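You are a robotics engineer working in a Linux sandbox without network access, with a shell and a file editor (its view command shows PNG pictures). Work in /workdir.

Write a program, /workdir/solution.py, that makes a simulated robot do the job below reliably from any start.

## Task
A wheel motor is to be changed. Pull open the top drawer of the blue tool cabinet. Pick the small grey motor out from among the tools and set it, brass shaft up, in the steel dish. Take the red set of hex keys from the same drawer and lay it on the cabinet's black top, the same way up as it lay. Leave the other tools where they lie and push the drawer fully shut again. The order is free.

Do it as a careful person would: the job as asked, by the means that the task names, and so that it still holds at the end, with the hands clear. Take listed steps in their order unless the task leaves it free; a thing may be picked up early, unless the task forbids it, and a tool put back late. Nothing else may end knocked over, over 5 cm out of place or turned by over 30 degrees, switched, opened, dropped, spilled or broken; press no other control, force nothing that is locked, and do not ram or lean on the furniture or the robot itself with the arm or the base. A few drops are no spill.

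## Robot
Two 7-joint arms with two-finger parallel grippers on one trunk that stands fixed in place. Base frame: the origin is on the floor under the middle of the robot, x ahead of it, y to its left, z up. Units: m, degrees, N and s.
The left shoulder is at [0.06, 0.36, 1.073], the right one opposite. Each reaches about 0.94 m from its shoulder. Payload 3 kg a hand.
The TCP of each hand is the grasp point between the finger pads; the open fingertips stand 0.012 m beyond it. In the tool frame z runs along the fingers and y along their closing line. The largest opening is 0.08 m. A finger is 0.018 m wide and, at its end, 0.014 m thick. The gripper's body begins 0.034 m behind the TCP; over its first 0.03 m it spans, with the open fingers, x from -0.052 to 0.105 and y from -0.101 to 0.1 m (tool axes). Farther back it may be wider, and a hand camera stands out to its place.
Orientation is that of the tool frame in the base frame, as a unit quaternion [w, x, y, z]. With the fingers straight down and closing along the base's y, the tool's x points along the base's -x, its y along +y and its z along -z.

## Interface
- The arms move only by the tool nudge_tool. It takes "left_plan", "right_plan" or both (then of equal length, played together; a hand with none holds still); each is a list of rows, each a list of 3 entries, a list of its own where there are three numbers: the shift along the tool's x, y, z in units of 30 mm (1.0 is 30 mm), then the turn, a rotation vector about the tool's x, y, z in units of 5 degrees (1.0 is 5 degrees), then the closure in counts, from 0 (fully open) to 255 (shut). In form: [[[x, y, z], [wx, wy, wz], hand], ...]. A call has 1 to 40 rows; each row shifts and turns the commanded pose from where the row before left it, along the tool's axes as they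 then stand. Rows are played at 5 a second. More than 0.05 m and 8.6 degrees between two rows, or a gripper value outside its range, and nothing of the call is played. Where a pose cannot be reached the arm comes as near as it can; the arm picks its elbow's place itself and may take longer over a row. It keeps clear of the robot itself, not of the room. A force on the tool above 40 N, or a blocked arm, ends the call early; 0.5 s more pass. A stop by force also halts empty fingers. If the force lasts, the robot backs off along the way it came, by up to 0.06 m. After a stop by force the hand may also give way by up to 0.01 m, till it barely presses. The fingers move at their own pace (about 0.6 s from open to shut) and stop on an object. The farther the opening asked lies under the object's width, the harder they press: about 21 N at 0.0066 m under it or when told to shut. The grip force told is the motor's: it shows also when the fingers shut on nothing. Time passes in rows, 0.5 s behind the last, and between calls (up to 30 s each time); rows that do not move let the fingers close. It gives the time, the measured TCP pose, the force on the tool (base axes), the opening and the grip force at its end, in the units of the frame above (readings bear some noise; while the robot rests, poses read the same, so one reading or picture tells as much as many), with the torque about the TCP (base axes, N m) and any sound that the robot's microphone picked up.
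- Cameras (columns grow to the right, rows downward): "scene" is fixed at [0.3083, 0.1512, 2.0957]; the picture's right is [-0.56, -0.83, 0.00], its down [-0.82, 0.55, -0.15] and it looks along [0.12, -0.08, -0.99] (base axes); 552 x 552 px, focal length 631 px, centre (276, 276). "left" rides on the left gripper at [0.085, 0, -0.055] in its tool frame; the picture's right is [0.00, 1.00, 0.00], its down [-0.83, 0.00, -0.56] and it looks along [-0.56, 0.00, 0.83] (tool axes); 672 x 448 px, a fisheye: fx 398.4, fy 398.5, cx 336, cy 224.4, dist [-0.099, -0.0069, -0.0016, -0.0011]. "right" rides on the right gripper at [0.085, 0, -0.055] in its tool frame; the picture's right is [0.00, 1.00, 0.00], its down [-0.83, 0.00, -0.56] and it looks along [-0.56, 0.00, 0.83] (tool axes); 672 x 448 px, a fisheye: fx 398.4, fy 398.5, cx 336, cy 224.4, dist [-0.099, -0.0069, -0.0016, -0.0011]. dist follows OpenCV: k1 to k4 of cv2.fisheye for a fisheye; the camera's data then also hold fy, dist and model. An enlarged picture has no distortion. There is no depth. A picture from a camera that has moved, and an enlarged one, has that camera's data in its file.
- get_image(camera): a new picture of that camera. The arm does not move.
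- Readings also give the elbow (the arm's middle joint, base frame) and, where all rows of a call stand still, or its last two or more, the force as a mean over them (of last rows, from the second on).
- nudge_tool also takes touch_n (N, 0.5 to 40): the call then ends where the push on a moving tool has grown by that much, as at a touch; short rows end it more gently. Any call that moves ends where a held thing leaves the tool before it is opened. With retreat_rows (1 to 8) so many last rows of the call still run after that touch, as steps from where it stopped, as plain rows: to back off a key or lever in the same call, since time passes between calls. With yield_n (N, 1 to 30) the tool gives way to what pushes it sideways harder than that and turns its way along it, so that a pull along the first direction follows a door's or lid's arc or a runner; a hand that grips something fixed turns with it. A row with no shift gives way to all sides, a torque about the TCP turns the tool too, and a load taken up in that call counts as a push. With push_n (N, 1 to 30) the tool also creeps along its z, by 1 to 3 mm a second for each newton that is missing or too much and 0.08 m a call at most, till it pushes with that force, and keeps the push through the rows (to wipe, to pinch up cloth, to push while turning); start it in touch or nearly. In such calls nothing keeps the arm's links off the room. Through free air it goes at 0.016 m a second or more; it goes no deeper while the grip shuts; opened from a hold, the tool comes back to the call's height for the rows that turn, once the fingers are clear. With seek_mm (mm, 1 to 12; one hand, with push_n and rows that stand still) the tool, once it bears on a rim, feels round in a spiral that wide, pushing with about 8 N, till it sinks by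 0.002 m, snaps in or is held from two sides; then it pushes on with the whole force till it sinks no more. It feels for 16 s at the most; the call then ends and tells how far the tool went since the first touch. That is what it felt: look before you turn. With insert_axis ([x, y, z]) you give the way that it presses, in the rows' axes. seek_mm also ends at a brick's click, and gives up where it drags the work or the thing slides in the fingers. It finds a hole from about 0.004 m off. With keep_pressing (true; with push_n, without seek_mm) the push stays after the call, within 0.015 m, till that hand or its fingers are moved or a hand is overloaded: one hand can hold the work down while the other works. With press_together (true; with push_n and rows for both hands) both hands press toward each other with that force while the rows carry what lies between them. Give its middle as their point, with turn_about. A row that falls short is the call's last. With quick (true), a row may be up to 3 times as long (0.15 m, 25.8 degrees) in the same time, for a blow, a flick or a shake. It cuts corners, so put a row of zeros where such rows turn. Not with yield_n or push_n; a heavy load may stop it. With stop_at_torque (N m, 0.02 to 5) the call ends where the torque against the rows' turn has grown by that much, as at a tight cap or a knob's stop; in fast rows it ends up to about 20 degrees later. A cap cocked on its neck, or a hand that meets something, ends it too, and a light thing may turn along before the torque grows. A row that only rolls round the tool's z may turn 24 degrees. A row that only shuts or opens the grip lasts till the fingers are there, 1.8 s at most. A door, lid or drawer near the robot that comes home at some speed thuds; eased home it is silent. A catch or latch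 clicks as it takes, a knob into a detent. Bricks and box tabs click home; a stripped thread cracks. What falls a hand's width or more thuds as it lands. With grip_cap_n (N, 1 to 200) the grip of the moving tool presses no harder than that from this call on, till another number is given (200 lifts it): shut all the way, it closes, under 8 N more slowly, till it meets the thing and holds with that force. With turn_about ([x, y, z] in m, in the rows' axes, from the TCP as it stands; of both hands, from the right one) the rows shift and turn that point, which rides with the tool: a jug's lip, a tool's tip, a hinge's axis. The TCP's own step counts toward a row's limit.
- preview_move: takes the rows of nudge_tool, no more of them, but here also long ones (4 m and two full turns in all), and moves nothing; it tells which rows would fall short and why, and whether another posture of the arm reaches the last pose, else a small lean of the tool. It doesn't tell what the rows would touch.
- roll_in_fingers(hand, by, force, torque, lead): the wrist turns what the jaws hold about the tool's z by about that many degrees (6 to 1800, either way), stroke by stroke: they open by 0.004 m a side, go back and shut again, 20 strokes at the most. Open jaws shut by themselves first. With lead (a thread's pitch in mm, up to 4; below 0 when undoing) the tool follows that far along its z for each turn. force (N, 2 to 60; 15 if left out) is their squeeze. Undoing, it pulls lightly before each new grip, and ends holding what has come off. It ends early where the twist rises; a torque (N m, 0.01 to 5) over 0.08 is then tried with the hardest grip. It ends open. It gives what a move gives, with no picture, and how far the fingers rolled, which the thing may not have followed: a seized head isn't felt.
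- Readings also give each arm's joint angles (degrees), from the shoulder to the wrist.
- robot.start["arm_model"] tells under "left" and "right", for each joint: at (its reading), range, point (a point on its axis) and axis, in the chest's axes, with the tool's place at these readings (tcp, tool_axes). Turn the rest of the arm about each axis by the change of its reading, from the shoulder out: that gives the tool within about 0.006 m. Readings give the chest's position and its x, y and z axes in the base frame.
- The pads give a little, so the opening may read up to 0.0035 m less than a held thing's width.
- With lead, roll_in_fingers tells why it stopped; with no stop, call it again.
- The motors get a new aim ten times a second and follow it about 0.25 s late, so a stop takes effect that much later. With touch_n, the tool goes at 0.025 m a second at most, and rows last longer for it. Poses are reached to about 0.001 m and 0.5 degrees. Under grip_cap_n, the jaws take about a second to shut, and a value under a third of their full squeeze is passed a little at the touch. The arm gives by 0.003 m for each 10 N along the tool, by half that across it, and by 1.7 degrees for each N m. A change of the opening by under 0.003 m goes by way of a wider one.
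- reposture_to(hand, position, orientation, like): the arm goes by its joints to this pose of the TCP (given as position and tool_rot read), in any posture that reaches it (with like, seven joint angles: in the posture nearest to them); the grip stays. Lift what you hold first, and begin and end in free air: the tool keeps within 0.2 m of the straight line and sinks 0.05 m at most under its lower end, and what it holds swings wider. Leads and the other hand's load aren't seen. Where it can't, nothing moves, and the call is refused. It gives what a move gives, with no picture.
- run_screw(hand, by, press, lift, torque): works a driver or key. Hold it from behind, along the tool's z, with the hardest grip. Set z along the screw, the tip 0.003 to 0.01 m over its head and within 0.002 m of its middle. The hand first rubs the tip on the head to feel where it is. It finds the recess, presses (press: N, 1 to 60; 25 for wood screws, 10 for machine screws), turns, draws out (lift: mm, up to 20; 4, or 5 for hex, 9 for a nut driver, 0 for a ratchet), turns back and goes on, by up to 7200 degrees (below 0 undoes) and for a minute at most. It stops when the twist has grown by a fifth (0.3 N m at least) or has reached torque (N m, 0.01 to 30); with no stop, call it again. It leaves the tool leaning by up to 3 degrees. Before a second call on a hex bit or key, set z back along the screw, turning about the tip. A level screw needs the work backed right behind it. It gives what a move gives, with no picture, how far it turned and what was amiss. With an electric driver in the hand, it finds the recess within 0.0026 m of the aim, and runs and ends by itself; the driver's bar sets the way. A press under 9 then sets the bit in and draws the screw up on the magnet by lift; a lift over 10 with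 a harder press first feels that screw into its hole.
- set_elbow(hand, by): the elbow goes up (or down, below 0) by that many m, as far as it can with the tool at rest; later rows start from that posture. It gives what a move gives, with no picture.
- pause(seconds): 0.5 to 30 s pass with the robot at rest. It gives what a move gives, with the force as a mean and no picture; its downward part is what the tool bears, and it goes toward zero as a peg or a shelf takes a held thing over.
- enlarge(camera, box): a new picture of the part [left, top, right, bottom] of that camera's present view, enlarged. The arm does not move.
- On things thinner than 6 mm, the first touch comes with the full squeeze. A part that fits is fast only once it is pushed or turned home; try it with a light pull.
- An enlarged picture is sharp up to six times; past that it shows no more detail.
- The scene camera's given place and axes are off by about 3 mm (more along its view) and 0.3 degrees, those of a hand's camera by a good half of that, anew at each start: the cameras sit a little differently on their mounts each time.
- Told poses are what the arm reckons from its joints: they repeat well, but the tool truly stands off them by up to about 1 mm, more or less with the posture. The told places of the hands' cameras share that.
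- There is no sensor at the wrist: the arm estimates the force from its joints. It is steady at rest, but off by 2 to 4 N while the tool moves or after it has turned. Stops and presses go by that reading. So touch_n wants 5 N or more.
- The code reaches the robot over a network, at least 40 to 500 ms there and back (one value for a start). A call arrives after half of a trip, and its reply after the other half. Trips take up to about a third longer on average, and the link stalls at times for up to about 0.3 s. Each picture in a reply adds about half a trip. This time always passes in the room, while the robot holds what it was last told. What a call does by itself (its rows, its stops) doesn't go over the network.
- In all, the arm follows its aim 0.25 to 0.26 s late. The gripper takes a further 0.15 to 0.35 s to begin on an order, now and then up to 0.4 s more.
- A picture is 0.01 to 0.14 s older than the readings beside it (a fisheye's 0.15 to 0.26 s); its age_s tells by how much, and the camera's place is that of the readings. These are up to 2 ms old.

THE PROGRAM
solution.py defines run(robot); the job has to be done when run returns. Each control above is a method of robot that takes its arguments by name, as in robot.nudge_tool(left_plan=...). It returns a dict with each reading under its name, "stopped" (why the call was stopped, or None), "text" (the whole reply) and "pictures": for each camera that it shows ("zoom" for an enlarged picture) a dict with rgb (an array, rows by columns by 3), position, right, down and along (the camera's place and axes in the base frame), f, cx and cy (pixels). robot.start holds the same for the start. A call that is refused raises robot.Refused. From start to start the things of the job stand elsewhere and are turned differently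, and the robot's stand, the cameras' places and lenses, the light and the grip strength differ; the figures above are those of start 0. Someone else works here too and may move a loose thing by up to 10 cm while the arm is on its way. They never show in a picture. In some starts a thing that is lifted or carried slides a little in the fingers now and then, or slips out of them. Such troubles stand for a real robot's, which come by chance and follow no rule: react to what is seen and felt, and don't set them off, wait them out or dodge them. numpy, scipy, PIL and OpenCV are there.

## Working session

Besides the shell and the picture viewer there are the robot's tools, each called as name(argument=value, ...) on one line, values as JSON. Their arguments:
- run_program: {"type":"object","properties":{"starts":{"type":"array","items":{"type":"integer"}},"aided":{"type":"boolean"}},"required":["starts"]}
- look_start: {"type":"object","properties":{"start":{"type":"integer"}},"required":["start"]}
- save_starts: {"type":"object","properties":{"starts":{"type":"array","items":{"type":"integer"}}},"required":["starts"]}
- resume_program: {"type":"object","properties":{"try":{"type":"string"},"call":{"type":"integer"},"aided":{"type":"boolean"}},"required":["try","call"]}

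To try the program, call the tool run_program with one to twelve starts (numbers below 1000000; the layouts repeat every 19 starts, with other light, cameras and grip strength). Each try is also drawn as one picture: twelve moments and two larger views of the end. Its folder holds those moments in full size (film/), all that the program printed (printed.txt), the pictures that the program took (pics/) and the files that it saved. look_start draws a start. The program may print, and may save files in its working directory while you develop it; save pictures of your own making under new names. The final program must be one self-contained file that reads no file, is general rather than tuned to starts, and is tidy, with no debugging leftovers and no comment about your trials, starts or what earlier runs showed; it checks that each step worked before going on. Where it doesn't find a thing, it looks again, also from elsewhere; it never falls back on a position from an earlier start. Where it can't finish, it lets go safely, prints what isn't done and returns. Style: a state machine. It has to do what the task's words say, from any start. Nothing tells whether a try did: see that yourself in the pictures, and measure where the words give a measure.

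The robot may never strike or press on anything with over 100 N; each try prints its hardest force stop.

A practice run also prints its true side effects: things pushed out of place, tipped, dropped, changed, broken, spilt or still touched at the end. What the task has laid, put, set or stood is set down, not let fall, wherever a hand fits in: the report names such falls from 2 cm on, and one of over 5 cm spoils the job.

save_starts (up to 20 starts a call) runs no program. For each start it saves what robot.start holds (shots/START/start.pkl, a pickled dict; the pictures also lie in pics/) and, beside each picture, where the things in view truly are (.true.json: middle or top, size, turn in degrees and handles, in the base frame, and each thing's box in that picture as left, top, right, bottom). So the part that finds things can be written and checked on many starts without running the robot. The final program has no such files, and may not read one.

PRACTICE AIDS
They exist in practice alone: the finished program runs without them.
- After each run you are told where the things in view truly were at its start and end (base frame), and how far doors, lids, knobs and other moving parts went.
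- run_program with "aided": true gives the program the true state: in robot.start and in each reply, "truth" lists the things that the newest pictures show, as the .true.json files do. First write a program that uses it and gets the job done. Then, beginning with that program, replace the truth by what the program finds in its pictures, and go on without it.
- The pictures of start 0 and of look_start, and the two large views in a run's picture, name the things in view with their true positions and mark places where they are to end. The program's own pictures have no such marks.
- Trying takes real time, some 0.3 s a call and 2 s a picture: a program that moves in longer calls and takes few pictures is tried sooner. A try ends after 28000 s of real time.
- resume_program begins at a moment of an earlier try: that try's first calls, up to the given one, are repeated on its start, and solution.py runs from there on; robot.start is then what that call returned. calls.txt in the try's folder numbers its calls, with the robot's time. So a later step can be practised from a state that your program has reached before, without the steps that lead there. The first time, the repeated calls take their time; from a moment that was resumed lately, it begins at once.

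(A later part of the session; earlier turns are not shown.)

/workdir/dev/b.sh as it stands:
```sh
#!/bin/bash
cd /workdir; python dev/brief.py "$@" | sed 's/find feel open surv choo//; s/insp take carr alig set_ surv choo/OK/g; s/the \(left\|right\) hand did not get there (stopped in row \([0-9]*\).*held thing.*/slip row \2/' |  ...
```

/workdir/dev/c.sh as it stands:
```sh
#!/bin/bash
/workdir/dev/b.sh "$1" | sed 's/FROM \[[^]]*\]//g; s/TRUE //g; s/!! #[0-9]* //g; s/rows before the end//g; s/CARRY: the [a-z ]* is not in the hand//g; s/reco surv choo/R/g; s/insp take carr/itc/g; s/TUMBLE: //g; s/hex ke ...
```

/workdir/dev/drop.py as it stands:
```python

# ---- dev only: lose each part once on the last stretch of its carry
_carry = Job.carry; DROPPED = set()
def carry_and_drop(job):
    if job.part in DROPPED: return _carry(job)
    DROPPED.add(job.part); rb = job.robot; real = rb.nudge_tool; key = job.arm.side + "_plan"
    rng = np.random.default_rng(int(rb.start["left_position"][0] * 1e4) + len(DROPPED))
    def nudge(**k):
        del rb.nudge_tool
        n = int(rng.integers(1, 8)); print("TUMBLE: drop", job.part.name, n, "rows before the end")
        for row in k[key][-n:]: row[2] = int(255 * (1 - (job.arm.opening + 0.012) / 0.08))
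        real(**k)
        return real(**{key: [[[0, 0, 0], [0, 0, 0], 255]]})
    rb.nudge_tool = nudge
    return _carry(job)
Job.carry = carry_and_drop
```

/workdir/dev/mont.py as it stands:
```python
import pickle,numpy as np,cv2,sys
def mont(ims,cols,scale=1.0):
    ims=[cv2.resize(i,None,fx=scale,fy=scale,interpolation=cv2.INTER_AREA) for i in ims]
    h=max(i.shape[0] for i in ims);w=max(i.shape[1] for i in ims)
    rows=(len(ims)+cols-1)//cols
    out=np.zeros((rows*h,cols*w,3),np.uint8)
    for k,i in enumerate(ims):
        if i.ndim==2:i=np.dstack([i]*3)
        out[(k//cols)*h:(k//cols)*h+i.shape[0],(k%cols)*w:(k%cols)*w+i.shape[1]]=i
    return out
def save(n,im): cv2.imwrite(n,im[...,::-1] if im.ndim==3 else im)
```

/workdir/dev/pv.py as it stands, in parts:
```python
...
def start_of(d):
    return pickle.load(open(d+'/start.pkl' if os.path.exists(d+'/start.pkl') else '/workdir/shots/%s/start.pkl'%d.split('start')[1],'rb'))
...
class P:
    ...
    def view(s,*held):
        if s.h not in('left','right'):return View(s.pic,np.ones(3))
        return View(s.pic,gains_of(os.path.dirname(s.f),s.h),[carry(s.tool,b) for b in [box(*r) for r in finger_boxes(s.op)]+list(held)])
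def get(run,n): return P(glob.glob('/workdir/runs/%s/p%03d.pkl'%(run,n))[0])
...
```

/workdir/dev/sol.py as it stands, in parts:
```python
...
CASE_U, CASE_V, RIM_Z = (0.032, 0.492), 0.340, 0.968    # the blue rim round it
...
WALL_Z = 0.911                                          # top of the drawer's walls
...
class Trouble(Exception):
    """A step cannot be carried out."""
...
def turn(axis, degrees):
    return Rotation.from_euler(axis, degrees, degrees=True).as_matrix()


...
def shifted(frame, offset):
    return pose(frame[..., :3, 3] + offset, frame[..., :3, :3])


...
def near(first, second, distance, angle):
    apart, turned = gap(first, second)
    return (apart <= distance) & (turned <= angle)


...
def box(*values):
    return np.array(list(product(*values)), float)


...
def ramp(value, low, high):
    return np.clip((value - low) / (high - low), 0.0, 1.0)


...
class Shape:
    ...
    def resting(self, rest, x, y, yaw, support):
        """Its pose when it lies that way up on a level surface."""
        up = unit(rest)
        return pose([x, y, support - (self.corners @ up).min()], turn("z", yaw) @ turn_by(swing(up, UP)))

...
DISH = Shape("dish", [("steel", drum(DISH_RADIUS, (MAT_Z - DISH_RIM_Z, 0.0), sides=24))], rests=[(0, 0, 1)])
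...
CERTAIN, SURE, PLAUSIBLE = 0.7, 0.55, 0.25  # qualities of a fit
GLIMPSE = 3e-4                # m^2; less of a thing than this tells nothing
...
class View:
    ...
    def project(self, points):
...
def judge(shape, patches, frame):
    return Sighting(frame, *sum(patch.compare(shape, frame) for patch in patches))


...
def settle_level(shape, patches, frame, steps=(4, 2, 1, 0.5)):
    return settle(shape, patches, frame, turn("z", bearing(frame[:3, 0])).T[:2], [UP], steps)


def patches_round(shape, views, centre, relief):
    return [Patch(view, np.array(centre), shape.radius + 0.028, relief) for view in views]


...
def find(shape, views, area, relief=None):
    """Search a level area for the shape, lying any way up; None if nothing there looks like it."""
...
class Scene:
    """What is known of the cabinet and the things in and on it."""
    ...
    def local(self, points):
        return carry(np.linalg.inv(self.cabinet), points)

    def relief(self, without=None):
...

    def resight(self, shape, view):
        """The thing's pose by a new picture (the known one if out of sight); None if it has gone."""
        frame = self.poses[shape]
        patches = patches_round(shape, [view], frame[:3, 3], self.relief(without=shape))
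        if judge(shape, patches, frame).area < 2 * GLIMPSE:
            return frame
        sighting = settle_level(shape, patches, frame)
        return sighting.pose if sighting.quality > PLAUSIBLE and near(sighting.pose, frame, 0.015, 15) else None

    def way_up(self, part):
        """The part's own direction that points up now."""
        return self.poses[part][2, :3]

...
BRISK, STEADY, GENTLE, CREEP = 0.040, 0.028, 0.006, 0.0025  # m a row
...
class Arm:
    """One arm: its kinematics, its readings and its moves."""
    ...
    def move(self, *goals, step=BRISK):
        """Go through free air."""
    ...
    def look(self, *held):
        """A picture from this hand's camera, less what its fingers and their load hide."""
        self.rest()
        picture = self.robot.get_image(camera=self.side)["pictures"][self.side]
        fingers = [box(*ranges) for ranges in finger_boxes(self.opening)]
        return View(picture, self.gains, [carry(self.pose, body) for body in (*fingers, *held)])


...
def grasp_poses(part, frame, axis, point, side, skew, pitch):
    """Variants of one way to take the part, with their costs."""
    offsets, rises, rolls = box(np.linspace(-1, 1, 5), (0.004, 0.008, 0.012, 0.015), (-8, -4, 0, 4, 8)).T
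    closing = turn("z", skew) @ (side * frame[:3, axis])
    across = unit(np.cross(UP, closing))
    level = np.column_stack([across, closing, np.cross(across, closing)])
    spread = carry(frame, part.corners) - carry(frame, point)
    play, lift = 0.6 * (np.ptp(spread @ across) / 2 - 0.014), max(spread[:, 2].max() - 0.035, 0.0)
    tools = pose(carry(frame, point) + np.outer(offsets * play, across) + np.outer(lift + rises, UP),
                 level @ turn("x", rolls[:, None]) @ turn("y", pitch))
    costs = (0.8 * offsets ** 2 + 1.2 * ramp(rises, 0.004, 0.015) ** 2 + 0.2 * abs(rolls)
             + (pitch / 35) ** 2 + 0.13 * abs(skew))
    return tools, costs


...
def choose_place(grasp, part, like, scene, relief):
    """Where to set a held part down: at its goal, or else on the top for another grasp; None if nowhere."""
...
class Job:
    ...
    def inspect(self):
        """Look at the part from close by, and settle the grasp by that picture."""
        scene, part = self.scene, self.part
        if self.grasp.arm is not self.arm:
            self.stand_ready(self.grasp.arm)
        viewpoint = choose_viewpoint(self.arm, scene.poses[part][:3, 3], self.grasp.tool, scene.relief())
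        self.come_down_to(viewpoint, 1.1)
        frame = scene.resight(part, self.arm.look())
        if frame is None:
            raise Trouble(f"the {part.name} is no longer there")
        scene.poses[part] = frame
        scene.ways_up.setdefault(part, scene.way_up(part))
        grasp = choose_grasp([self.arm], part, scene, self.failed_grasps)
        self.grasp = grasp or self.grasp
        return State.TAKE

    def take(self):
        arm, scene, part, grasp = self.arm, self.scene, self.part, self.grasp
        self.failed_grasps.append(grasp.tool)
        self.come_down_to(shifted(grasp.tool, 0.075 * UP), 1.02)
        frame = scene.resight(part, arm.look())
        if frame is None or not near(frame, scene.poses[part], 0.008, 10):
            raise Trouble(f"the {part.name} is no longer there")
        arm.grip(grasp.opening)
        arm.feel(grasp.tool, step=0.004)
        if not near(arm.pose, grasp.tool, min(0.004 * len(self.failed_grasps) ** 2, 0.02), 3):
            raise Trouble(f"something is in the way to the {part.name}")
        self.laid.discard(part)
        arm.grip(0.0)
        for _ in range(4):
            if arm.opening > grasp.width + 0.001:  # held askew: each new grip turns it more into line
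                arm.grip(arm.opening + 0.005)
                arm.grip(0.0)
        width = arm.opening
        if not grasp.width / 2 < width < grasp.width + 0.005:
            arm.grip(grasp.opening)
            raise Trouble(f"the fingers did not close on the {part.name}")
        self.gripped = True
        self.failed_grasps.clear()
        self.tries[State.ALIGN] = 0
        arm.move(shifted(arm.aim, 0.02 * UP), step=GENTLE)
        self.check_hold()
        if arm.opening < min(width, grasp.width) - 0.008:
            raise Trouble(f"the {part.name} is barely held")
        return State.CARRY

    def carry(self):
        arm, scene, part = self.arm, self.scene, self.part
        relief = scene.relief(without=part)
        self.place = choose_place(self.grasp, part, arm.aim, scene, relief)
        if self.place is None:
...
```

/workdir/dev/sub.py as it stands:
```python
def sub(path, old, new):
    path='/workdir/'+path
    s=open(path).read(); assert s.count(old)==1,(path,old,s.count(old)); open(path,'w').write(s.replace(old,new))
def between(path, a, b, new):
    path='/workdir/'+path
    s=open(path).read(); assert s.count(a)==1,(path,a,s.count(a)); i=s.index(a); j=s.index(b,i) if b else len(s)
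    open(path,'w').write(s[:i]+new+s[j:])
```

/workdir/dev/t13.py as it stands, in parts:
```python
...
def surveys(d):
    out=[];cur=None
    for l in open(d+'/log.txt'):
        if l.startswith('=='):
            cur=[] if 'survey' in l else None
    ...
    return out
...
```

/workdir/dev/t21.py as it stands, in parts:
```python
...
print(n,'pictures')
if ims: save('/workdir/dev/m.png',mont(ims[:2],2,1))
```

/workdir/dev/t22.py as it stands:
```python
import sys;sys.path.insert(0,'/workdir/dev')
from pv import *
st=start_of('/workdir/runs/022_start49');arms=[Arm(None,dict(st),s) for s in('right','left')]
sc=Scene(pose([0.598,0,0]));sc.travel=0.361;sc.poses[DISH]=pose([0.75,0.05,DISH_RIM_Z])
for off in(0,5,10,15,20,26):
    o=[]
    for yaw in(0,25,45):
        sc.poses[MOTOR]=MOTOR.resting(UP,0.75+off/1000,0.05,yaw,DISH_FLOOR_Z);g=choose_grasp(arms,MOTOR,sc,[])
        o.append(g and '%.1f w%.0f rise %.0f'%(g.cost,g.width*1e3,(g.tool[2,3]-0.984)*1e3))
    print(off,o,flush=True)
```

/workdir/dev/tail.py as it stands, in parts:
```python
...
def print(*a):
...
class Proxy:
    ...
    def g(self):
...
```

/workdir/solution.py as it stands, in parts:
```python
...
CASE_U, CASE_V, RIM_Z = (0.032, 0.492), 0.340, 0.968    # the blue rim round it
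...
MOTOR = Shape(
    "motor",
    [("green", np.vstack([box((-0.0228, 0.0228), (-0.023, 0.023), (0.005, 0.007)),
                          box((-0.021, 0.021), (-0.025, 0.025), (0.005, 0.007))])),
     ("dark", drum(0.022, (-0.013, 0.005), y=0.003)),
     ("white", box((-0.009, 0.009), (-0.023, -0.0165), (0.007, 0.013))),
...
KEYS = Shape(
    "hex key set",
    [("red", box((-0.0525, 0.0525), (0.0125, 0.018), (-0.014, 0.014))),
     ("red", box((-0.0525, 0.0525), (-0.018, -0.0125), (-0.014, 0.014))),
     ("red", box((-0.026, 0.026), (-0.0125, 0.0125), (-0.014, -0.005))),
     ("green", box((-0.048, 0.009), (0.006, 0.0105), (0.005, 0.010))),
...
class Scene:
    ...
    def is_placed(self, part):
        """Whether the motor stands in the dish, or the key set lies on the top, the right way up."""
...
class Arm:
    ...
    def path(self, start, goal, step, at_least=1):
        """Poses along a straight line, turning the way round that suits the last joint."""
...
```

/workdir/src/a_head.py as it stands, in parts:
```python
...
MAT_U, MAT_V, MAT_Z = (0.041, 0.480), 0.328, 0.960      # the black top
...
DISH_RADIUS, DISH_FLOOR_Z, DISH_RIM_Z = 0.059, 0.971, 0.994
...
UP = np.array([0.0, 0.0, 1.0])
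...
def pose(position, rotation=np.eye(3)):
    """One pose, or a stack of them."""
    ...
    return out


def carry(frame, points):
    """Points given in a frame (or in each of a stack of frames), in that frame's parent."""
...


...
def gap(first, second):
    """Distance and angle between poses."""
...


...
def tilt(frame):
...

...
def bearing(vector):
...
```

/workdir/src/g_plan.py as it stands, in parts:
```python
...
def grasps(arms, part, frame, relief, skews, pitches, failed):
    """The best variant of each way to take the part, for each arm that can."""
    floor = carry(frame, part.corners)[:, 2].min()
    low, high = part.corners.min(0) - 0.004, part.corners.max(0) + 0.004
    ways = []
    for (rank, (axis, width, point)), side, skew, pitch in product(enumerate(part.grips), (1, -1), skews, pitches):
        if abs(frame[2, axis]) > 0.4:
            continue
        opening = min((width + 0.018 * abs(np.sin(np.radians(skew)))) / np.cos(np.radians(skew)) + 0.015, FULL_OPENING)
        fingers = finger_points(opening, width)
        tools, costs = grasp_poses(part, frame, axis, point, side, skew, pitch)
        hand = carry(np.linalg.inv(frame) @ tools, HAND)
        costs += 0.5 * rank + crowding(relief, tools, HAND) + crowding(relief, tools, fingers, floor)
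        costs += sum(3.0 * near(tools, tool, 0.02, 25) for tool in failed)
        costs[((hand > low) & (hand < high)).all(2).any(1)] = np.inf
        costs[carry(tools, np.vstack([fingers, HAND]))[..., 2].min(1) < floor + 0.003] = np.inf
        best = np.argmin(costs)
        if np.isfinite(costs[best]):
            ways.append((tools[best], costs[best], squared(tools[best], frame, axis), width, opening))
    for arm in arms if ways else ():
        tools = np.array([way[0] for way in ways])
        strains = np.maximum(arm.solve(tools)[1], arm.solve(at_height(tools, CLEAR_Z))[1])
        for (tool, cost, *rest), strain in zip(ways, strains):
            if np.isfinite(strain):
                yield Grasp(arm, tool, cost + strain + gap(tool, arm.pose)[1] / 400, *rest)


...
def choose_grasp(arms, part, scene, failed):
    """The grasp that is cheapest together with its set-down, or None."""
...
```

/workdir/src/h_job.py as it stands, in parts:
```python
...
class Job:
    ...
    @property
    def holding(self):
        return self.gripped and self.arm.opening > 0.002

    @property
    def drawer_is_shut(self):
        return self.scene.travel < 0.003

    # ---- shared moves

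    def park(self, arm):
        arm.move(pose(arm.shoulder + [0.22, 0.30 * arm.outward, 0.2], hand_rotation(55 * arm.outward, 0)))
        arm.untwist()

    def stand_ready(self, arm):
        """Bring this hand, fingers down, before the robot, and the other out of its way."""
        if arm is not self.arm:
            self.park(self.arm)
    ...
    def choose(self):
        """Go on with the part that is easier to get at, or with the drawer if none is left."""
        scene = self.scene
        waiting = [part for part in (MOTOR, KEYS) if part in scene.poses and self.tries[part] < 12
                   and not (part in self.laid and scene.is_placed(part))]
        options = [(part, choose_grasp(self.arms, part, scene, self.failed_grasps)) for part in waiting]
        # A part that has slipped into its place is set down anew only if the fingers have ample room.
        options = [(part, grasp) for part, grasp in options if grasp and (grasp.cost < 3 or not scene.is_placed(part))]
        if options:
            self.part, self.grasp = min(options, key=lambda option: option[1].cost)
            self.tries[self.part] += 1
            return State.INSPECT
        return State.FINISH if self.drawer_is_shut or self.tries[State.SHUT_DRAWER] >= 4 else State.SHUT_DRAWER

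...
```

```bash
cd /workdir && cat > /tmp/e.py <<'E'
import sys;sys.path.insert(0,'/workdir/dev')
from sub import *
sub('src/g_plan.py','''    ways = []
''','''    slack = 0.008 if floor > RIM_Z else 0.015  # there is little room in the dish
    ways = []
''')
sub('src/g_plan.py','np.cos(np.radians(skew)) + 0.015,','np.cos(np.radians(skew)) + slack,')
between('src/h_job.py','''        scene = self.scene
        waiting''','''        if options:''','''        options = [(part, choose_grasp(self.arms, part, self.scene, self.failed_grasps))
                   for part in (MOTOR, KEYS) if self.is_waiting(part)]
        options = [(part, grasp) for part, grasp in options if grasp is not None]
''')
sub('src/h_job.py','''    # ---- shared moves
''','''    def is_waiting(self, part):
        """Whether to take the part; one that has slipped into its place is set down anew if it can be had."""
        settled = self.scene.is_placed(part) and (part in self.laid or len(self.failed_grasps) >= 2)
        return part in self.scene.poses and not settled and self.tries[part] < 12

    # ---- shared moves
''')
E
python /tmp/e.py; dev/build.sh dbg; cat dev/drop.py >> solution.py; OMP_NUM_THREADS=1 python dev/t22.py
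```

```text
0 ['1.6 w46 rise 15', '1.5 w46 rise 15', '1.3 w46 rise 15']
5 ['2.7 w50 rise 15', '3.2 w46 rise 15', '2.6 w46 rise 15']
10 ['3.4 w50 rise 15', '6.4 w50 rise 15', '4.8 w46 rise 15']
15 ['4.9 w50 rise 15', None, None]
20 ['6.6 w50 rise 15', None, None]
26 [None, None, None]
```

run_program(starts=[45,54,38,39,40,41,42,35], aided=true)

```text
start 45: the program ran to its end; ended at 392 s after 149 calls; force stops 0; side effects: spare wheel motor was let fall 4 cm into its place; picture: runs/025_start45/film.png
truly, at the start (base frame, m): top tool cabinet drawer middle [0.761, 0.0, 0.872], slid to 0.0 (shut 0.0, open 0.375); weigh dish top [0.743, 0.023, 0.971], turned -105.0 degrees; tool cabinet top top [0.86, 0.0, 0.96], turned -90.0 degrees; weighing dish middle [0.743, 0.023, 0.977], turned -105.0 degrees; ring binder middle [0.92, 0.28, 1.119], turned -90.0 degrees
truly, at the end (base frame, m): top tool cabinet drawer middle [0.761, 0.0, 0.872], slid to -0.0 (shut 0.0, open 0.375); spare wheel motor middle [0.712, 0.023, 0.986], turned -63.0 degrees; weigh dish top [0.743, 0.023, 0.971], turned -105.0 degrees; hex key set middle [0.729, -0.24, 0.974], turned 165.0 degrees; tool cabinet top top [0.86, 0.0, 0.96], turned -90.0 degrees
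truly, parts that move: top tool cabinet drawer slides from 0 (shut) to 375 (open) mm: 0 at the start, 0 to 360.1 on the way, -0 at the end; second tool cabinet drawer slides from 0 (shut) to 375 (open) mm: 0 at the start, 0 to 0 on the way, 0 at the end; third tool cabinet drawer slides from 0 (shut) to 375 (open) mm: 0 at the start, 0 to 0 on the way, 0 at the end; fourth tool cabinet drawer slides from 0 (shut) to 375 (open) mm: 0 at the start, 0 to 0 on the way, 0 at the end; motor shaft turns from 0 (shut) to 360 (open) degrees: -0 at the start, -0 to -0 on the way, -0 at the end

start 54: the program ran to its end; ended at 396 s after 152 calls; force stops 0; side effects: hex key set was dropped, not set down; picture: runs/025_start54/film.png
truly, at the start (base frame, m): top tool cabinet drawer middle [0.761, 0.1, 0.872], slid to 0.0 (shut 0.0, open 0.375); weigh dish top [0.858, 0.125, 0.971], turned 101.0 degrees; tool cabinet top top [0.86, 0.1, 0.96], turned -90.0 degrees; ring binder middle [0.92, 0.38, 1.119], turned -90.0 degrees; weighing dish middle [0.858, 0.125, 0.977], turned 101.0 degrees
truly, at the end (base frame, m): top tool cabinet drawer middle [0.761, 0.1, 0.872], slid to -0.0 (shut 0.0, open 0.375); spare wheel motor middle [0.864, 0.129, 0.984], turned 89.0 degrees; weigh dish top [0.858, 0.125, 0.971], turned 101.0 degrees; hex key set middle [0.997, -0.031, 0.866], turned 175.0 degrees; tool cabinet top top [0.86, 0.1, 0.96], turned -90.0 degrees
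truly, parts that move: top tool cabinet drawer slides from 0 (shut) to 375 (open) mm: 0 at the start, 0 to 360.5 on the way, -0 at the end; second tool cabinet drawer slides from 0 (shut) to 375 (open) mm: 0 at the start, 0 to 0 on the way, 0 at the end; third tool cabinet drawer slides from 0 (shut) to 375 (open) mm: 0 at the start, 0 to 0 on the way, 0 at the end; fourth tool cabinet drawer slides from 0 (shut) to 375 (open) mm: 0 at the start, 0 to 0 on the way, 0 at the end; motor shaft turns from 0 (shut) to 360 (open) degrees: 0 at the start, 0 to 0 on the way, -0 at the end

start 38: the program ran to its end; ended at 1560 s after 669 calls; force stops 0; side effects: hex key set tipped; picture: runs/025_start38/film.png
truly, at the start (base frame, m): top tool cabinet drawer middle [0.761, 0.1, 0.872], slid to 0.0 (shut 0.0, open 0.375); weigh dish top [0.755, 0.209, 0.971], turned -173.0 degrees; tool cabinet top top [0.86, 0.1, 0.96], turned -90.0 degrees; weighing dish middle [0.755, 0.209, 0.977], turned -173.0 degrees; ring binder middle [0.92, 0.38, 1.119], turned -90.0 degrees
truly, at the end (base frame, m): top tool cabinet drawer middle [0.761, 0.1, 0.872], slid to -0.0 (shut 0.0, open 0.375); spare wheel motor middle [0.756, 0.209, 0.984], turned 46.0 degrees; weigh dish top [0.755, 0.209, 0.971], turned -173.0 degrees; hex key set middle [0.731, -0.142, 1.012], turned -165.0 degrees; tool cabinet top top [0.86, 0.1, 0.96], turned -90.0 degrees
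truly, parts that move: top tool cabinet drawer slides from 0 (shut) to 375 (open) mm: 0 at the start, 0 to 361 on the way, -0 at the end; second tool cabinet drawer slides from 0 (shut) to 375 (open) mm: 0 at the start, 0 to 0 on the way, 0 at the end; third tool cabinet drawer slides from 0 (shut) to 375 (open) mm: 0 at the start, 0 to 0 on the way, 0 at the end; fourth tool cabinet drawer slides from 0 (shut) to 375 (open) mm: 0 at the start, 0 to 0 on the way, 0 at the end; motor shaft turns from 0 (shut) to 360 (open) degrees: 0 at the start, 0 to 0 on the way, -0 at the end

start 39: the program ran to its end; ended at 330 s after 146 calls; force stops 0; side effects: hex key set was let fall 4 cm into its place; picture: runs/025_start39/film.png
truly, at the start (base frame, m): top tool cabinet drawer middle [0.761, 0.0, 0.872], slid to 0.0 (shut 0.0, open 0.375); weigh dish top [0.787, -0.025, 0.971], turned -159.0 degrees; tool cabinet top top [0.86, 0.0, 0.96], turned -90.0 degrees; ring binder middle [0.92, 0.28, 1.119], turned -90.0 degrees; weighing dish middle [0.787, -0.025, 0.977], turned -159.0 degrees
truly, at the end (base frame, m): top tool cabinet drawer middle [0.761, 0.0, 0.872], slid to -0.0 (shut 0.0, open 0.375); spare wheel motor middle [0.793, -0.024, 0.984], turned 14.0 degrees; weigh dish top [0.788, -0.025, 0.971], turned -161.0 degrees; hex key set middle [0.729, -0.239, 0.974], turned 165.0 degrees; tool cabinet top top [0.86, 0.0, 0.96], turned -90.0 degrees
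truly, parts that move: top tool cabinet drawer slides from 0 (shut) to 375 (open) mm: 0 at the start, 0 to 360 on the way, -0 at the end; second tool cabinet drawer slides from 0 (shut) to 375 (open) mm: 0 at the start, 0 to 0 on the way, 0 at the end; third tool cabinet drawer slides from 0 (shut) to 375 (open) mm: 0 at the start, 0 to 0 on the way, 0 at the end; fourth tool cabinet drawer slides from 0 (shut) to 375 (open) mm: 0 at the start, 0 to 0 on the way, 0 at the end; motor shaft turns from 0 (shut) to 360 (open) degrees: 0 at the start, 0 to 0 on the way, 0 at the end

start 40: the program ran to its end; ended at 378 s after 157 calls; force stops 0; side effects: none; picture: runs/025_start40/film.png
truly, at the start (base frame, m): top tool cabinet drawer middle [0.761, 0.0, 0.872], slid to 0.0 (shut 0.0, open 0.375); weigh dish top [0.724, 0.005, 0.971], turned 13.0 degrees; tool cabinet top top [0.86, 0.0, 0.96], turned -90.0 degrees; weighing dish middle [0.724, 0.005, 0.977], turned 13.0 degrees
truly, at the end (base frame, m): top tool cabinet drawer middle [0.761, 0.0, 0.872], slid to -0.0 (shut 0.0, open 0.375); spare wheel motor middle [0.724, 0.004, 0.984], turned 150.0 degrees; weigh dish top [0.724, 0.005, 0.971], turned 13.0 degrees; hex key set middle [0.73, -0.239, 0.974], turned -15.0 degrees; tool cabinet top top [0.86, 0.0, 0.96], turned -90.0 degrees
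truly, parts that move: top tool cabinet drawer slides from 0 (shut) to 375 (open) mm: 0 at the start, 0 to 360 on the way, -0 at the end; second tool cabinet drawer slides from 0 (shut) to 375 (open) mm: 0 at the start, 0 to 0 on the way, 0 at the end; third tool cabinet drawer slides from 0 (shut) to 375 (open) mm: 0 at the start, 0 to 0 on the way, 0 at the end; fourth tool cabinet drawer slides from 0 (shut) to 375 (open) mm: 0 at the start, 0 to 0 on the way, 0 at the end; motor shaft turns from 0 (shut) to 360 (open) degrees: 0 at the start, 0 to 0 on the way, 0 at the end

start 41: the program ran to its end; ended at 1224 s after 453 calls; force stops 0; side effects: none; picture: runs/025_start41/film.png
truly, at the start (base frame, m): top tool cabinet drawer middle [0.761, 0.05, 0.872], slid to 0.0 (shut 0.0, open 0.375); weigh dish top [0.807, 0.019, 0.971], turned 18.0 degrees; tool cabinet top top [0.86, 0.05, 0.96], turned -90.0 degrees; ring binder middle [0.92, 0.33, 1.119], turned -90.0 degrees; weighing dish middle [0.807, 0.019, 0.977], turned 18.0 degrees; solder reel middle [0.95, -0.15, 0.972], turned 180.0 degrees
truly, at the end (base frame, m): top tool cabinet drawer middle [0.761, 0.05, 0.872], slid to -0.0 (shut 0.0, open 0.375); spare wheel motor middle [0.805, 0.019, 0.984], turned 105.0 degrees; weigh dish top [0.807, 0.019, 0.971], turned 18.0 degrees; hex key set middle [0.727, -0.188, 0.974], turned -180.0 degrees; tool cabinet top top [0.86, 0.05, 0.96], turned -90.0 degrees
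truly, parts that move: top tool cabinet drawer slides from 0 (shut) to 375 (open) mm: 0 at the start, 0 to 360.2 on the way, -0 at the end; second tool cabinet drawer slides from 0 (shut) to 375 (open) mm: 0 at the start, 0 to 0 on the way, 0 at the end; third tool cabinet drawer slides from 0 (shut) to 375 (open) mm: 0 at the start, 0 to 0 on the way, 0 at the end; fourth tool cabinet drawer slides from 0 (shut) to 375 (open) mm: 0 at the start, 0 to 0 on the way, 0 at the end; motor shaft turns from 0 (shut) to 360 (open) degrees: -0 at the start, -0 to -0 on the way, 0 at the end

start 42: the program ran to its end; ended at 582 s after 201 calls; force stops 0; side effects: motor tipped; motor was dropped, not set down; picture: runs/025_start42/film.png
truly, at the start (base frame, m): top tool cabinet drawer middle [0.761, 0.05, 0.872], slid to 0.0 (shut 0.0, open 0.375); weigh dish top [0.707, 0.099, 0.971], turned 54.0 degrees; tool cabinet top top [0.86, 0.05, 0.96], turned -90.0 degrees; weighing dish middle [0.707, 0.099, 0.977], turned 54.0 degrees
truly, at the end (base frame, m): top tool cabinet drawer middle [0.761, 0.05, 0.872], slid to -0.0 (shut 0.0, open 0.375); weigh dish top [0.707, 0.099, 0.971], turned 54.0 degrees; hex key set middle [0.728, -0.193, 0.974], turned -15.0 degrees; tool cabinet top top [0.86, 0.05, 0.96], turned -90.0 degrees
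truly, parts that move: top tool cabinet drawer slides from 0 (shut) to 375 (open) mm: 0 at the start, 0 to 361.2 on the way, -0 at the end; second tool cabinet drawer slides from 0 (shut) to 375 (open) mm: 0 at the start, 0 to 0 on the way, 0 at the end; third tool cabinet drawer slides from 0 (shut) to 375 (open) mm: 0 at the start, 0 to 0 on the way, 0 at the end; fourth tool cabinet drawer slides from 0 (shut) to 375 (open) mm: 0 at the start, 0 to 0 on the way, 0 at the end; motor shaft turns from 0 (shut) to 360 (open) degrees: -0 at the start, -0 to -0 on the way, -0 at the end

start 35: the program ran to its end; ended at 358 s after 157 calls; force stops 0; side effects: motor was dropped, not set down; hex key set was dropped, not set down; picture: runs/025_start35/film.png
truly, at the start (base frame, m): top tool cabinet drawer middle [0.761, 0.1, 0.872], slid to 0.0 (shut 0.0, open 0.375); weigh dish top [0.858, 0.125, 0.971], turned 101.0 degrees; tool cabinet top top [0.86, 0.1, 0.96], turned -90.0 degrees; ring binder middle [0.92, 0.38, 1.119], turned -90.0 degrees; weighing dish middle [0.858, 0.125, 0.977], turned 101.0 degrees
truly, at the end (base frame, m): top tool cabinet drawer middle [0.761, 0.1, 0.872], slid to -0.0 (shut 0.0, open 0.375); spare wheel motor middle [0.858, 0.123, 0.984], turned 75.0 degrees; weigh dish top [0.858, 0.125, 0.971], turned 101.0 degrees; hex key set middle [0.731, -0.14, 0.974], turned 15.0 degrees; tool cabinet top top [0.86, 0.1, 0.96], turned -90.0 degrees
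truly, parts that move: top tool cabinet drawer slides from 0 (shut) to 375 (open) mm: 0 at the start, 0 to 360.6 on the way, -0 at the end; second tool cabinet drawer slides from 0 (shut) to 375 (open) mm: 0 at the start, 0 to 0 on the way, 0 at the end; third tool cabinet drawer slides from 0 (shut) to 375 (open) mm: 0 at the start, 0 to 0 on the way, 0 at the end; fourth tool cabinet drawer slides from 0 (shut) to 375 (open) mm: 0 at the start, 0 to 0 on the way, 0 at the end; motor shaft turns from 0 (shut) to 360 (open) degrees: 0 at the start, 0 to 0 on the way, -0 at the end
```

```bash
cd /workdir && dev/c.sh '025*' 2500 | sed 's/SLID #[0-9]* hex key\([^S]*\)in hand \[[^]]*\] was \[[^]]*\]/\1/g; s/itc alig set_/IS/g; s/surv choo//g' | grep -v 'start40\|start39\|start35' | cut -c1-1100; grep 'grasp: hex\|place:' runs/025_start38/log.txt | tail -6 | cut -c1-130
```

```text
025_start38 itc drop motor 2 #46 spare w [0.735, 0.187, 0.986] yaw -44.0 tilt 5 R itc drop keys 7 #69 hex key [0.609, -0.026, 0.87] yaw 172.0 tilt 90 R itc #110 spare w [0.742, 0.22, 0.984] yaw 20.0 tilt 0 CARRY: slip row 7 R itc alig carr #154 hex key [0.799, 0.032, 0.978] yaw 1.0 tilt 90 reco RECOVER: slip row 1 R itc NOTE alig set_  [0.742, -0.142, 1.013] yaw 19.0 tilt 88   insp take TAKE: the keys is no longer there R insp take TAKE: the keys is no longer there R OK insp take TAKE: the keys is no longer there R insp take TAKE: the keys is no longer there R OK insp take TAKE: the keys is no longer there R insp take TAKE: the keys is no longer there R IS surv 
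025_start41 itc drop keys 6 [#48 'thud'] #48 hex key [0.605, 0.052, 0.905] yaw 149.0 tilt 90 R itc drop motor 1 #95 spare w [0.381, 0.115, 0.865] yaw 70.0 tilt 0 R itc #138 spare w [0.391, 0.114, 0.865] yaw 68.0 tilt 0 CARRY: slip row 7 R OK insp take TAKE: the fingers did not close on the keys R insp take TAKE: the fingers did not close on the keys R OK itc alig carr alig set_  [0.727, -0.189, 0.991] yaw 165.0 tilt 18  #375 hex key [0.732, -0.191, 0.974] yaw 165.0 tilt 0  itc #399 hex key [0.733, -0.191, 0.974] yaw 176.0 tilt 0 CARRY: slip row 6 R OK END
025_start42 itc drop keys 2 #58 hex key [0.708, -0.183, 0.974] yaw -15.0 tilt 0 R OK itc drop motor 3 #148 spare w [0.648, 0.09, 0.875] yaw 9.0 tilt 85 R END Not done: the motor does not stand shaft up in the dish.

025_start45 itc drop motor 2 #48 spare w [0.712, 0.023, 0.986] yaw -63.0 tilt 5 R itc drop keys 1 #95 hex key [0.73, -0.245, 0.974] yaw 166.0 tilt 0 R OK END Not done: the motor slipped into its place and could not be set down anew.

025_start54 itc drop keys 5 #40 hex key [0.636, -0.031, 0.866] yaw 175.0 tilt 0 R itc drop motor 1 #69 spare w [0.848, 0.125, 0.984] yaw 97.0 tilt 0 R OK END Not done: the keys does not lie right way up on the top.

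  grasp: hex key set right cost 0.3 [ 0.729 -0.142  1.038] w 0.036 op 0.051 hold [0.    0.    0.026]
  grasp: hex key set right cost 0.4 [ 0.729 -0.142  1.038] w 0.036 op 0.051 hold [0.    0.    0.026]
  place: [ 0.728 -0.143  1.038] cost 15.3
  place: [ 0.728 -0.143  1.038] cost 15.3
  place: [0.76  0.202 0.999] cost 0.0
  place: [0.762 0.203 0.999] cost 0.0
```

```bash
cd /workdir && grep -B6 -m2 'no longer' runs/025_start38/log.txt | tail -7 | cut -c1-150; cat > dev/t23.py <<'E'
import sys;sys.path.insert(0,'/workdir/dev')
from pv import *
st=start_of('/workdir/runs/025_start38');arms=[Arm(None,dict(st),s) for s in('right','left')]
sc=Scene(pose([0.598,0.1,0]));sc.travel=0.361;sc.poses[DISH]=pose([0.755,0.209,DISH_RIM_Z]);sc.ways_up[KEYS]=UP
pit=lambda T:np.degrees(np.arcsin(-T[2,0]))
for rest in KEYS.rests[4:5]+KEYS.rests[1:2]:
  for yaw in range(0,360,45):
    f=sc.poses[KEYS]=KEYS.resting(rest,0.731,-0.142,yaw,MAT_Z);g=choose_grasp(arms,KEYS,sc,[]);p=choose_place(g,KEYS,g.tool,sc,sc.relief(without=KEYS))
    print(rest,'top faces %.0f'%bearing(f[:3,2]),'%s %.1f+%.1f p%.0f>%.0f t%.0f'%(g.arm.side[0],g.cost,p.cost,pit(g.tool),pit(p.tool),tilt(p.tool@g.hold)),flush=True)
E
OMP_NUM_THREADS=1 python dev/t23.py
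```

```text
    #279 get_image {'camera': 'right'}
  seen: dish [-1. -2.] 0 t0/0 | hex  [-1.  1.] 179 t90/90 | moto [-0.  2.] 90 t0/0 | tape [-2. -1.] 0 t0/1 cpu 1.7
  grasp: hex key set right cost 3.6 [ 0.743 -0.14   1.038] w 0.036 op 0.051 hold [0.004 0.    0.025]
== take
    #280 661s nudge r n6 [0.7432, -0.1399, 1.113] ypr -162 10 0 F [0.3, 1.4, -3.0] op 0.0797 0.1 J [6, 51, 32, 38, -23, 106, -173]  
    #282 get_image {'camera': 'right'}
TAKE: the hex key set is no longer there
(1, 0, 0) top faces 180 l 1.6+8.5 p40>-35 t15
(1, 0, 0) top faces -135 r 1.5+8.6 p30>-45 t15
(1, 0, 0) top faces -90 r 1.8+8.0 p40>-35 t15
(1, 0, 0) top faces -45 r 1.8+8.3 p30>-45 t15
(1, 0, 0) top faces -0 r 0.7+11.2 p10>-50 t30
(1, 0, 0) top faces 45 r 1.8+10.3 p-20>40 t30
(1, 0, 0) top faces 90 l 1.7+8.0 p40>-35 t15
(1, 0, 0) top faces 135 r 1.6+8.5 p30>-45 t15
(0, 1, 0) top faces -90 l 1.3+16.7 p30>-60 t90
(0, 1, 0) top faces -45 r 2.2+16.3 p30>-60 t90
(0, 1, 0) top faces -0 r 1.5+16.1 p30>-60 t90
(0, 1, 0) top faces 45 l 1.7+16.5 p30>-60 t90
(0, 1, 0) top faces 90 l 1.3+16.7 p30>-60 t90
(0, 1, 0) top faces 135 r 2.2+16.3 p30>-60 t90
(0, 1, 0) top faces 180 r 1.5+16.1 p30>-60 t90
(0, 1, 0) top faces -135 l 1.7+16.5 p30>-60 t90
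```

```bash
cd /workdir && cat > dev/t24.py <<'E'
import sys;sys.path.insert(0,'/workdir/dev')
from t13 import *
run='025_start38';d='/workdir/runs/'+run;ns=[s for s in surveys(d) if s and s[-1]<279][-1];ps=[get(run,n) for n in ns];sc=ps[0].scene
s=find(KEYS,[p.view() for p in ps[2::3]],sc.top);sc.poses[KEYS]=s.pose;print(s.quality,s.pose[:3,3],s.pose[2,:3],bearing(s.pose[:3,2]));ims=[]
for n in(279,282):
    p=get(run,n);v=p.view();f=sc.poses[KEYS];pa=patches_round(KEYS,[v],f[:3,3],sc.relief(without=KEYS));a=judge(KEYS,pa,f);b=settle_level(KEYS,pa,f)
    print(n,'q %.2f>%.2f area %.1f'%(a.quality,b.quality,a.area*1e4),gap(f,b.pose));im=p.pic['rgb'].copy()
    for H,c in((f,(0,255,0)),(b.pose,(0,255,255))):
        for _,cs in KEYS.pieces[:2]: cv2.polylines(im,[cv2.convexHull(v.project(carry(H,cs)).astype(np.int32))],True,c,1)
    ims.append(im);sc.poses[KEYS]=b.pose
save('/workdir/dev/m.png',mont(ims,2,1))
E
OMP_NUM_THREADS=1 python dev/t24.py
```

```text
0.8116477385916916 [ 0.743 -0.141  1.012] [1. 0. 0.] 17.457496282256734
279 q 0.28>0.36 area 13.4 (np.float64(0.001581138830084192), np.float64(0.5005000437524781))
282 q 0.07>0.10 area 31.0 (np.float64(0.0009999999999999387), np.float64(2.0020001749568874))
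```

View /workdir/dev/m.png

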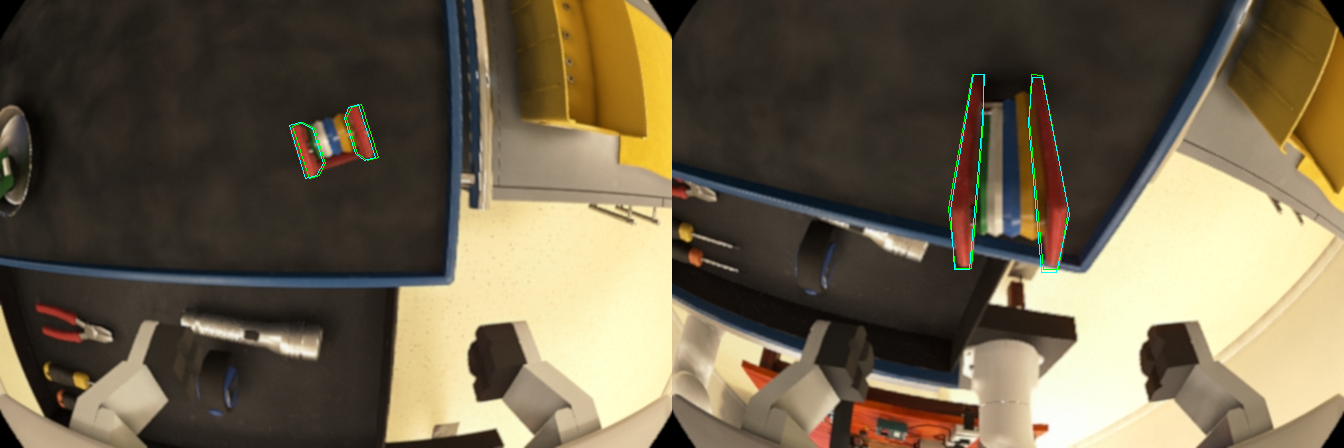

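```bash
cd /workdir && cat > /tmp/e.py <<'E'
import sys;sys.path.insert(0,'/workdir/dev')
from sub import *
between('src/e_scene.py','    def resight','    def way_up','''    def resight(self, shape, view, distance, angle):
        """The thing's pose by a new picture (the known one if out of sight); None if it has moved by more."""
        frame = self.poses[shape]
        patches = patches_round(shape, [view], frame[:3, 3], self.relief(without=shape))
        if judge(shape, patches, frame).area < 2 * GLIMPSE:
            return frame
        twins = np.array([frame, frame @ pose([0, 0, 0], turn("z", 180))])  # from afar, its ends look alike
        sighting = max((settle_level(shape, patches, twin) for twin in twins), key=lambda one: one.merit)
        stayed = sighting.quality > PLAUSIBLE and near(twins, sighting.pose, distance, angle).any()
        return sighting.pose if stayed else None

''')
sub('src/h_job.py','scene.resight(part, self.arm.look())','scene.resight(part, self.arm.look(), 0.015, 15)')
sub('src/h_job.py','''        frame = scene.resight(part, arm.look())
        if frame is None or not near(frame, scene.poses[part], 0.008, 10):
''','''        if scene.resight(part, arm.look(), 0.008, 10) is None:
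''')
sub('src/h_job.py','''            raise Trouble(f"the {part.name} is barely held")
''','''            raise Trouble(f"the {part.name} is barely held")
        us, _, zs = scene.local(carry(scene.poses[part], part.corners)).T
        overhung = us.max() + 0.015 - CASE_U[0]
        if overhung > 0 and zs.min() < WALL_Z:
            grasp.tool = shifted(grasp.tool, -overhung * scene.cabinet[:3, 0])
            arm.move(shifted(grasp.tool, 0.03 * UP), step=GENTLE)
''')
sub('src/g_plan.py','''    offsets, rises, rolls = box(np.linspace(-1, 1, 5), (0.004''','''    offsets, rises, rolls = box((-1.7, -1, -0.5, 0, 0.5, 1, 1.7), (0.004''')
sub('src/g_plan.py','''    costs = (0.8 * offsets ** 2 + 1.2 * ramp(rises, 0.004, 0.015) ** 2 + 0.2 * abs(rolls)
             + (pitch / 35) ** 2 + 0.13 * abs(skew))''','''    costs = (0.8 * offsets ** 2 + 8 * (abs(offsets) > 1) + 1.2 * ramp(rises, 0.004, 0.015) ** 2
             + 0.2 * abs(rolls) + (pitch / 35) ** 2 + 0.13 * abs(skew))''')
E
python /tmp/e.py; dev/build.sh dbg; cat dev/drop.py >> solution.py; awk 'length>120' dev/sol.py
```

```text
(no output)
```

run_program(starts=[54,38,33,34], aided=true)

```text
start 54: the program ran to its end; ended at 549 s after 184 calls; force stops 0; side effects: hex key set tipped; hex key set was dropped, not set down; picture: runs/026_start54/film.png
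truly, at the start (base frame, m): top tool cabinet drawer middle [0.761, 0.1, 0.872], slid to 0.0 (shut 0.0, open 0.375); weigh dish top [0.858, 0.125, 0.971], turned 101.0 degrees; tool cabinet top top [0.86, 0.1, 0.96], turned -90.0 degrees; ring binder middle [0.92, 0.38, 1.119], turned -90.0 degrees; weighing dish middle [0.858, 0.125, 0.977], turned 101.0 degrees
truly, at the end (base frame, m): top tool cabinet drawer middle [0.761, 0.1, 0.872], slid to -0.0 (shut 0.0, open 0.375); spare wheel motor middle [0.859, 0.128, 0.984], turned 90.0 degrees; weigh dish top [0.858, 0.125, 0.971], turned 101.0 degrees; hex key set middle [0.976, -0.139, 0.87], turned -107.0 degrees; tool cabinet top top [0.86, 0.1, 0.96], turned -90.0 degrees
truly, parts that move: top tool cabinet drawer slides from 0 (shut) to 375 (open) mm: 0 at the start, 0 to 360.5 on the way, -0 at the end; second tool cabinet drawer slides from 0 (shut) to 375 (open) mm: 0 at the start, 0 to 0 on the way, 0 at the end; third tool cabinet drawer slides from 0 (shut) to 375 (open) mm: 0 at the start, 0 to 0 on the way, 0 at the end; fourth tool cabinet drawer slides from 0 (shut) to 375 (open) mm: 0 at the start, 0 to 0 on the way, 0 at the end; motor shaft turns from 0 (shut) to 360 (open) degrees: 0 at the start, 0 to 0 on the way, 0 at the end

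start 38: the program ran to its end; ended at 438 s after 192 calls; force stops 0; side effects: none; picture: runs/026_start38/film.png
truly, at the start (base frame, m): top tool cabinet drawer middle [0.761, 0.1, 0.872], slid to 0.0 (shut 0.0, open 0.375); weigh dish top [0.755, 0.209, 0.971], turned -173.0 degrees; tool cabinet top top [0.86, 0.1, 0.96], turned -90.0 degrees; weighing dish middle [0.755, 0.209, 0.977], turned -173.0 degrees; ring binder middle [0.92, 0.38, 1.119], turned -90.0 degrees
truly, at the end (base frame, m): top tool cabinet drawer middle [0.761, 0.1, 0.872], slid to -0.0 (shut 0.0, open 0.375); spare wheel motor middle [0.756, 0.209, 0.984], turned -60.0 degrees; weigh dish top [0.755, 0.209, 0.971], turned -173.0 degrees; hex key set middle [0.727, -0.143, 0.974], turned 165.0 degrees; tool cabinet top top [0.86, 0.1, 0.96], turned -90.0 degrees
truly, parts that move: top tool cabinet drawer slides from 0 (shut) to 375 (open) mm: 0 at the start, 0 to 360.1 on the way, -0 at the end; second tool cabinet drawer slides from 0 (shut) to 375 (open) mm: 0 at the start, 0 to 0 on the way, 0 at the end; third tool cabinet drawer slides from 0 (shut) to 375 (open) mm: 0 at the start, 0 to 0 on the way, 0 at the end; fourth tool cabinet drawer slides from 0 (shut) to 375 (open) mm: 0 at the start, 0 to 0 on the way, 0 at the end; motor shaft turns from 0 (shut) to 360 (open) degrees: 0 at the start, 0 to 0 on the way, -0 at the end

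start 33: the program ran to its end; ended at 415 s after 178 calls; force stops 0; side effects: none; picture: runs/026_start33/film.png
truly, at the start (base frame, m): top tool cabinet drawer middle [0.761, 0.05, 0.872], slid to 0.0 (shut 0.0, open 0.375); weigh dish top [0.848, 0.007, 0.971], turned -74.0 degrees; tool cabinet top top [0.86, 0.05, 0.96], turned -90.0 degrees; ring binder middle [0.92, 0.33, 1.119], turned -90.0 degrees; weighing dish middle [0.848, 0.007, 0.977], turned -74.0 degrees
truly, at the end (base frame, m): top tool cabinet drawer middle [0.761, 0.05, 0.872], slid to -0.0 (shut 0.0, open 0.375); spare wheel motor middle [0.856, 0.011, 0.984], turned 12.0 degrees; weigh dish top [0.849, 0.006, 0.971], turned -73.0 degrees; hex key set middle [0.728, -0.188, 0.974], turned 165.0 degrees; tool cabinet top top [0.86, 0.05, 0.96], turned -90.0 degrees
truly, parts that move: top tool cabinet drawer slides from 0 (shut) to 375 (open) mm: 0 at the start, 0 to 359.5 on the way, -0 at the end; second tool cabinet drawer slides from 0 (shut) to 375 (open) mm: 0 at the start, 0 to 0 on the way, 0 at the end; third tool cabinet drawer slides from 0 (shut) to 375 (open) mm: 0 at the start, 0 to 0 on the way, 0 at the end; fourth tool cabinet drawer slides from 0 (shut) to 375 (open) mm: 0 at the start, 0 to 0 on the way, 0 at the end; motor shaft turns from 0 (shut) to 360 (open) degrees: 0 at the start, 0 to 0 on the way, 0 at the end

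start 34: the program ran to its end; ended at 361 s after 158 calls; force stops 0; side effects: none; picture: runs/026_start34/film.png
truly, at the start (base frame, m): top tool cabinet drawer middle [0.711, 0.0, 0.872], slid to 0.0 (shut 0.0, open 0.375); weigh dish top [0.679, 0.047, 0.971], turned 71.0 degrees; tool cabinet top top [0.81, 0.0, 0.96], turned -90.0 degrees; weighing dish middle [0.679, 0.047, 0.977], turned 71.0 degrees; ring binder middle [0.87, 0.28, 1.119], turned -90.0 degrees
truly, at the end (base frame, m): top tool cabinet drawer middle [0.711, 0.0, 0.872], slid to -0.0 (shut 0.0, open 0.375); spare wheel motor middle [0.679, 0.044, 0.984], turned 91.0 degrees; weigh dish top [0.679, 0.047, 0.971], turned 71.0 degrees; hex key set middle [0.686, -0.243, 0.974], turned 180.0 degrees; tool cabinet top top [0.81, 0.0, 0.96], turned -90.0 degrees
truly, parts that move: top tool cabinet drawer slides from 0 (shut) to 375 (open) mm: 0 at the start, 0 to 360.1 on the way, -0 at the end; second tool cabinet drawer slides from 0 (shut) to 375 (open) mm: 0 at the start, 0 to 0 on the way, 0 at the end; third tool cabinet drawer slides from 0 (shut) to 375 (open) mm: 0 at the start, 0 to 0 on the way, 0 at the end; fourth tool cabinet drawer slides from 0 (shut) to 375 (open) mm: 0 at the start, 0 to 0 on the way, 0 at the end; motor shaft turns from 0 (shut) to 360 (open) degrees: -0 at the start, -0 to -0 on the way, 0 at the end
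```

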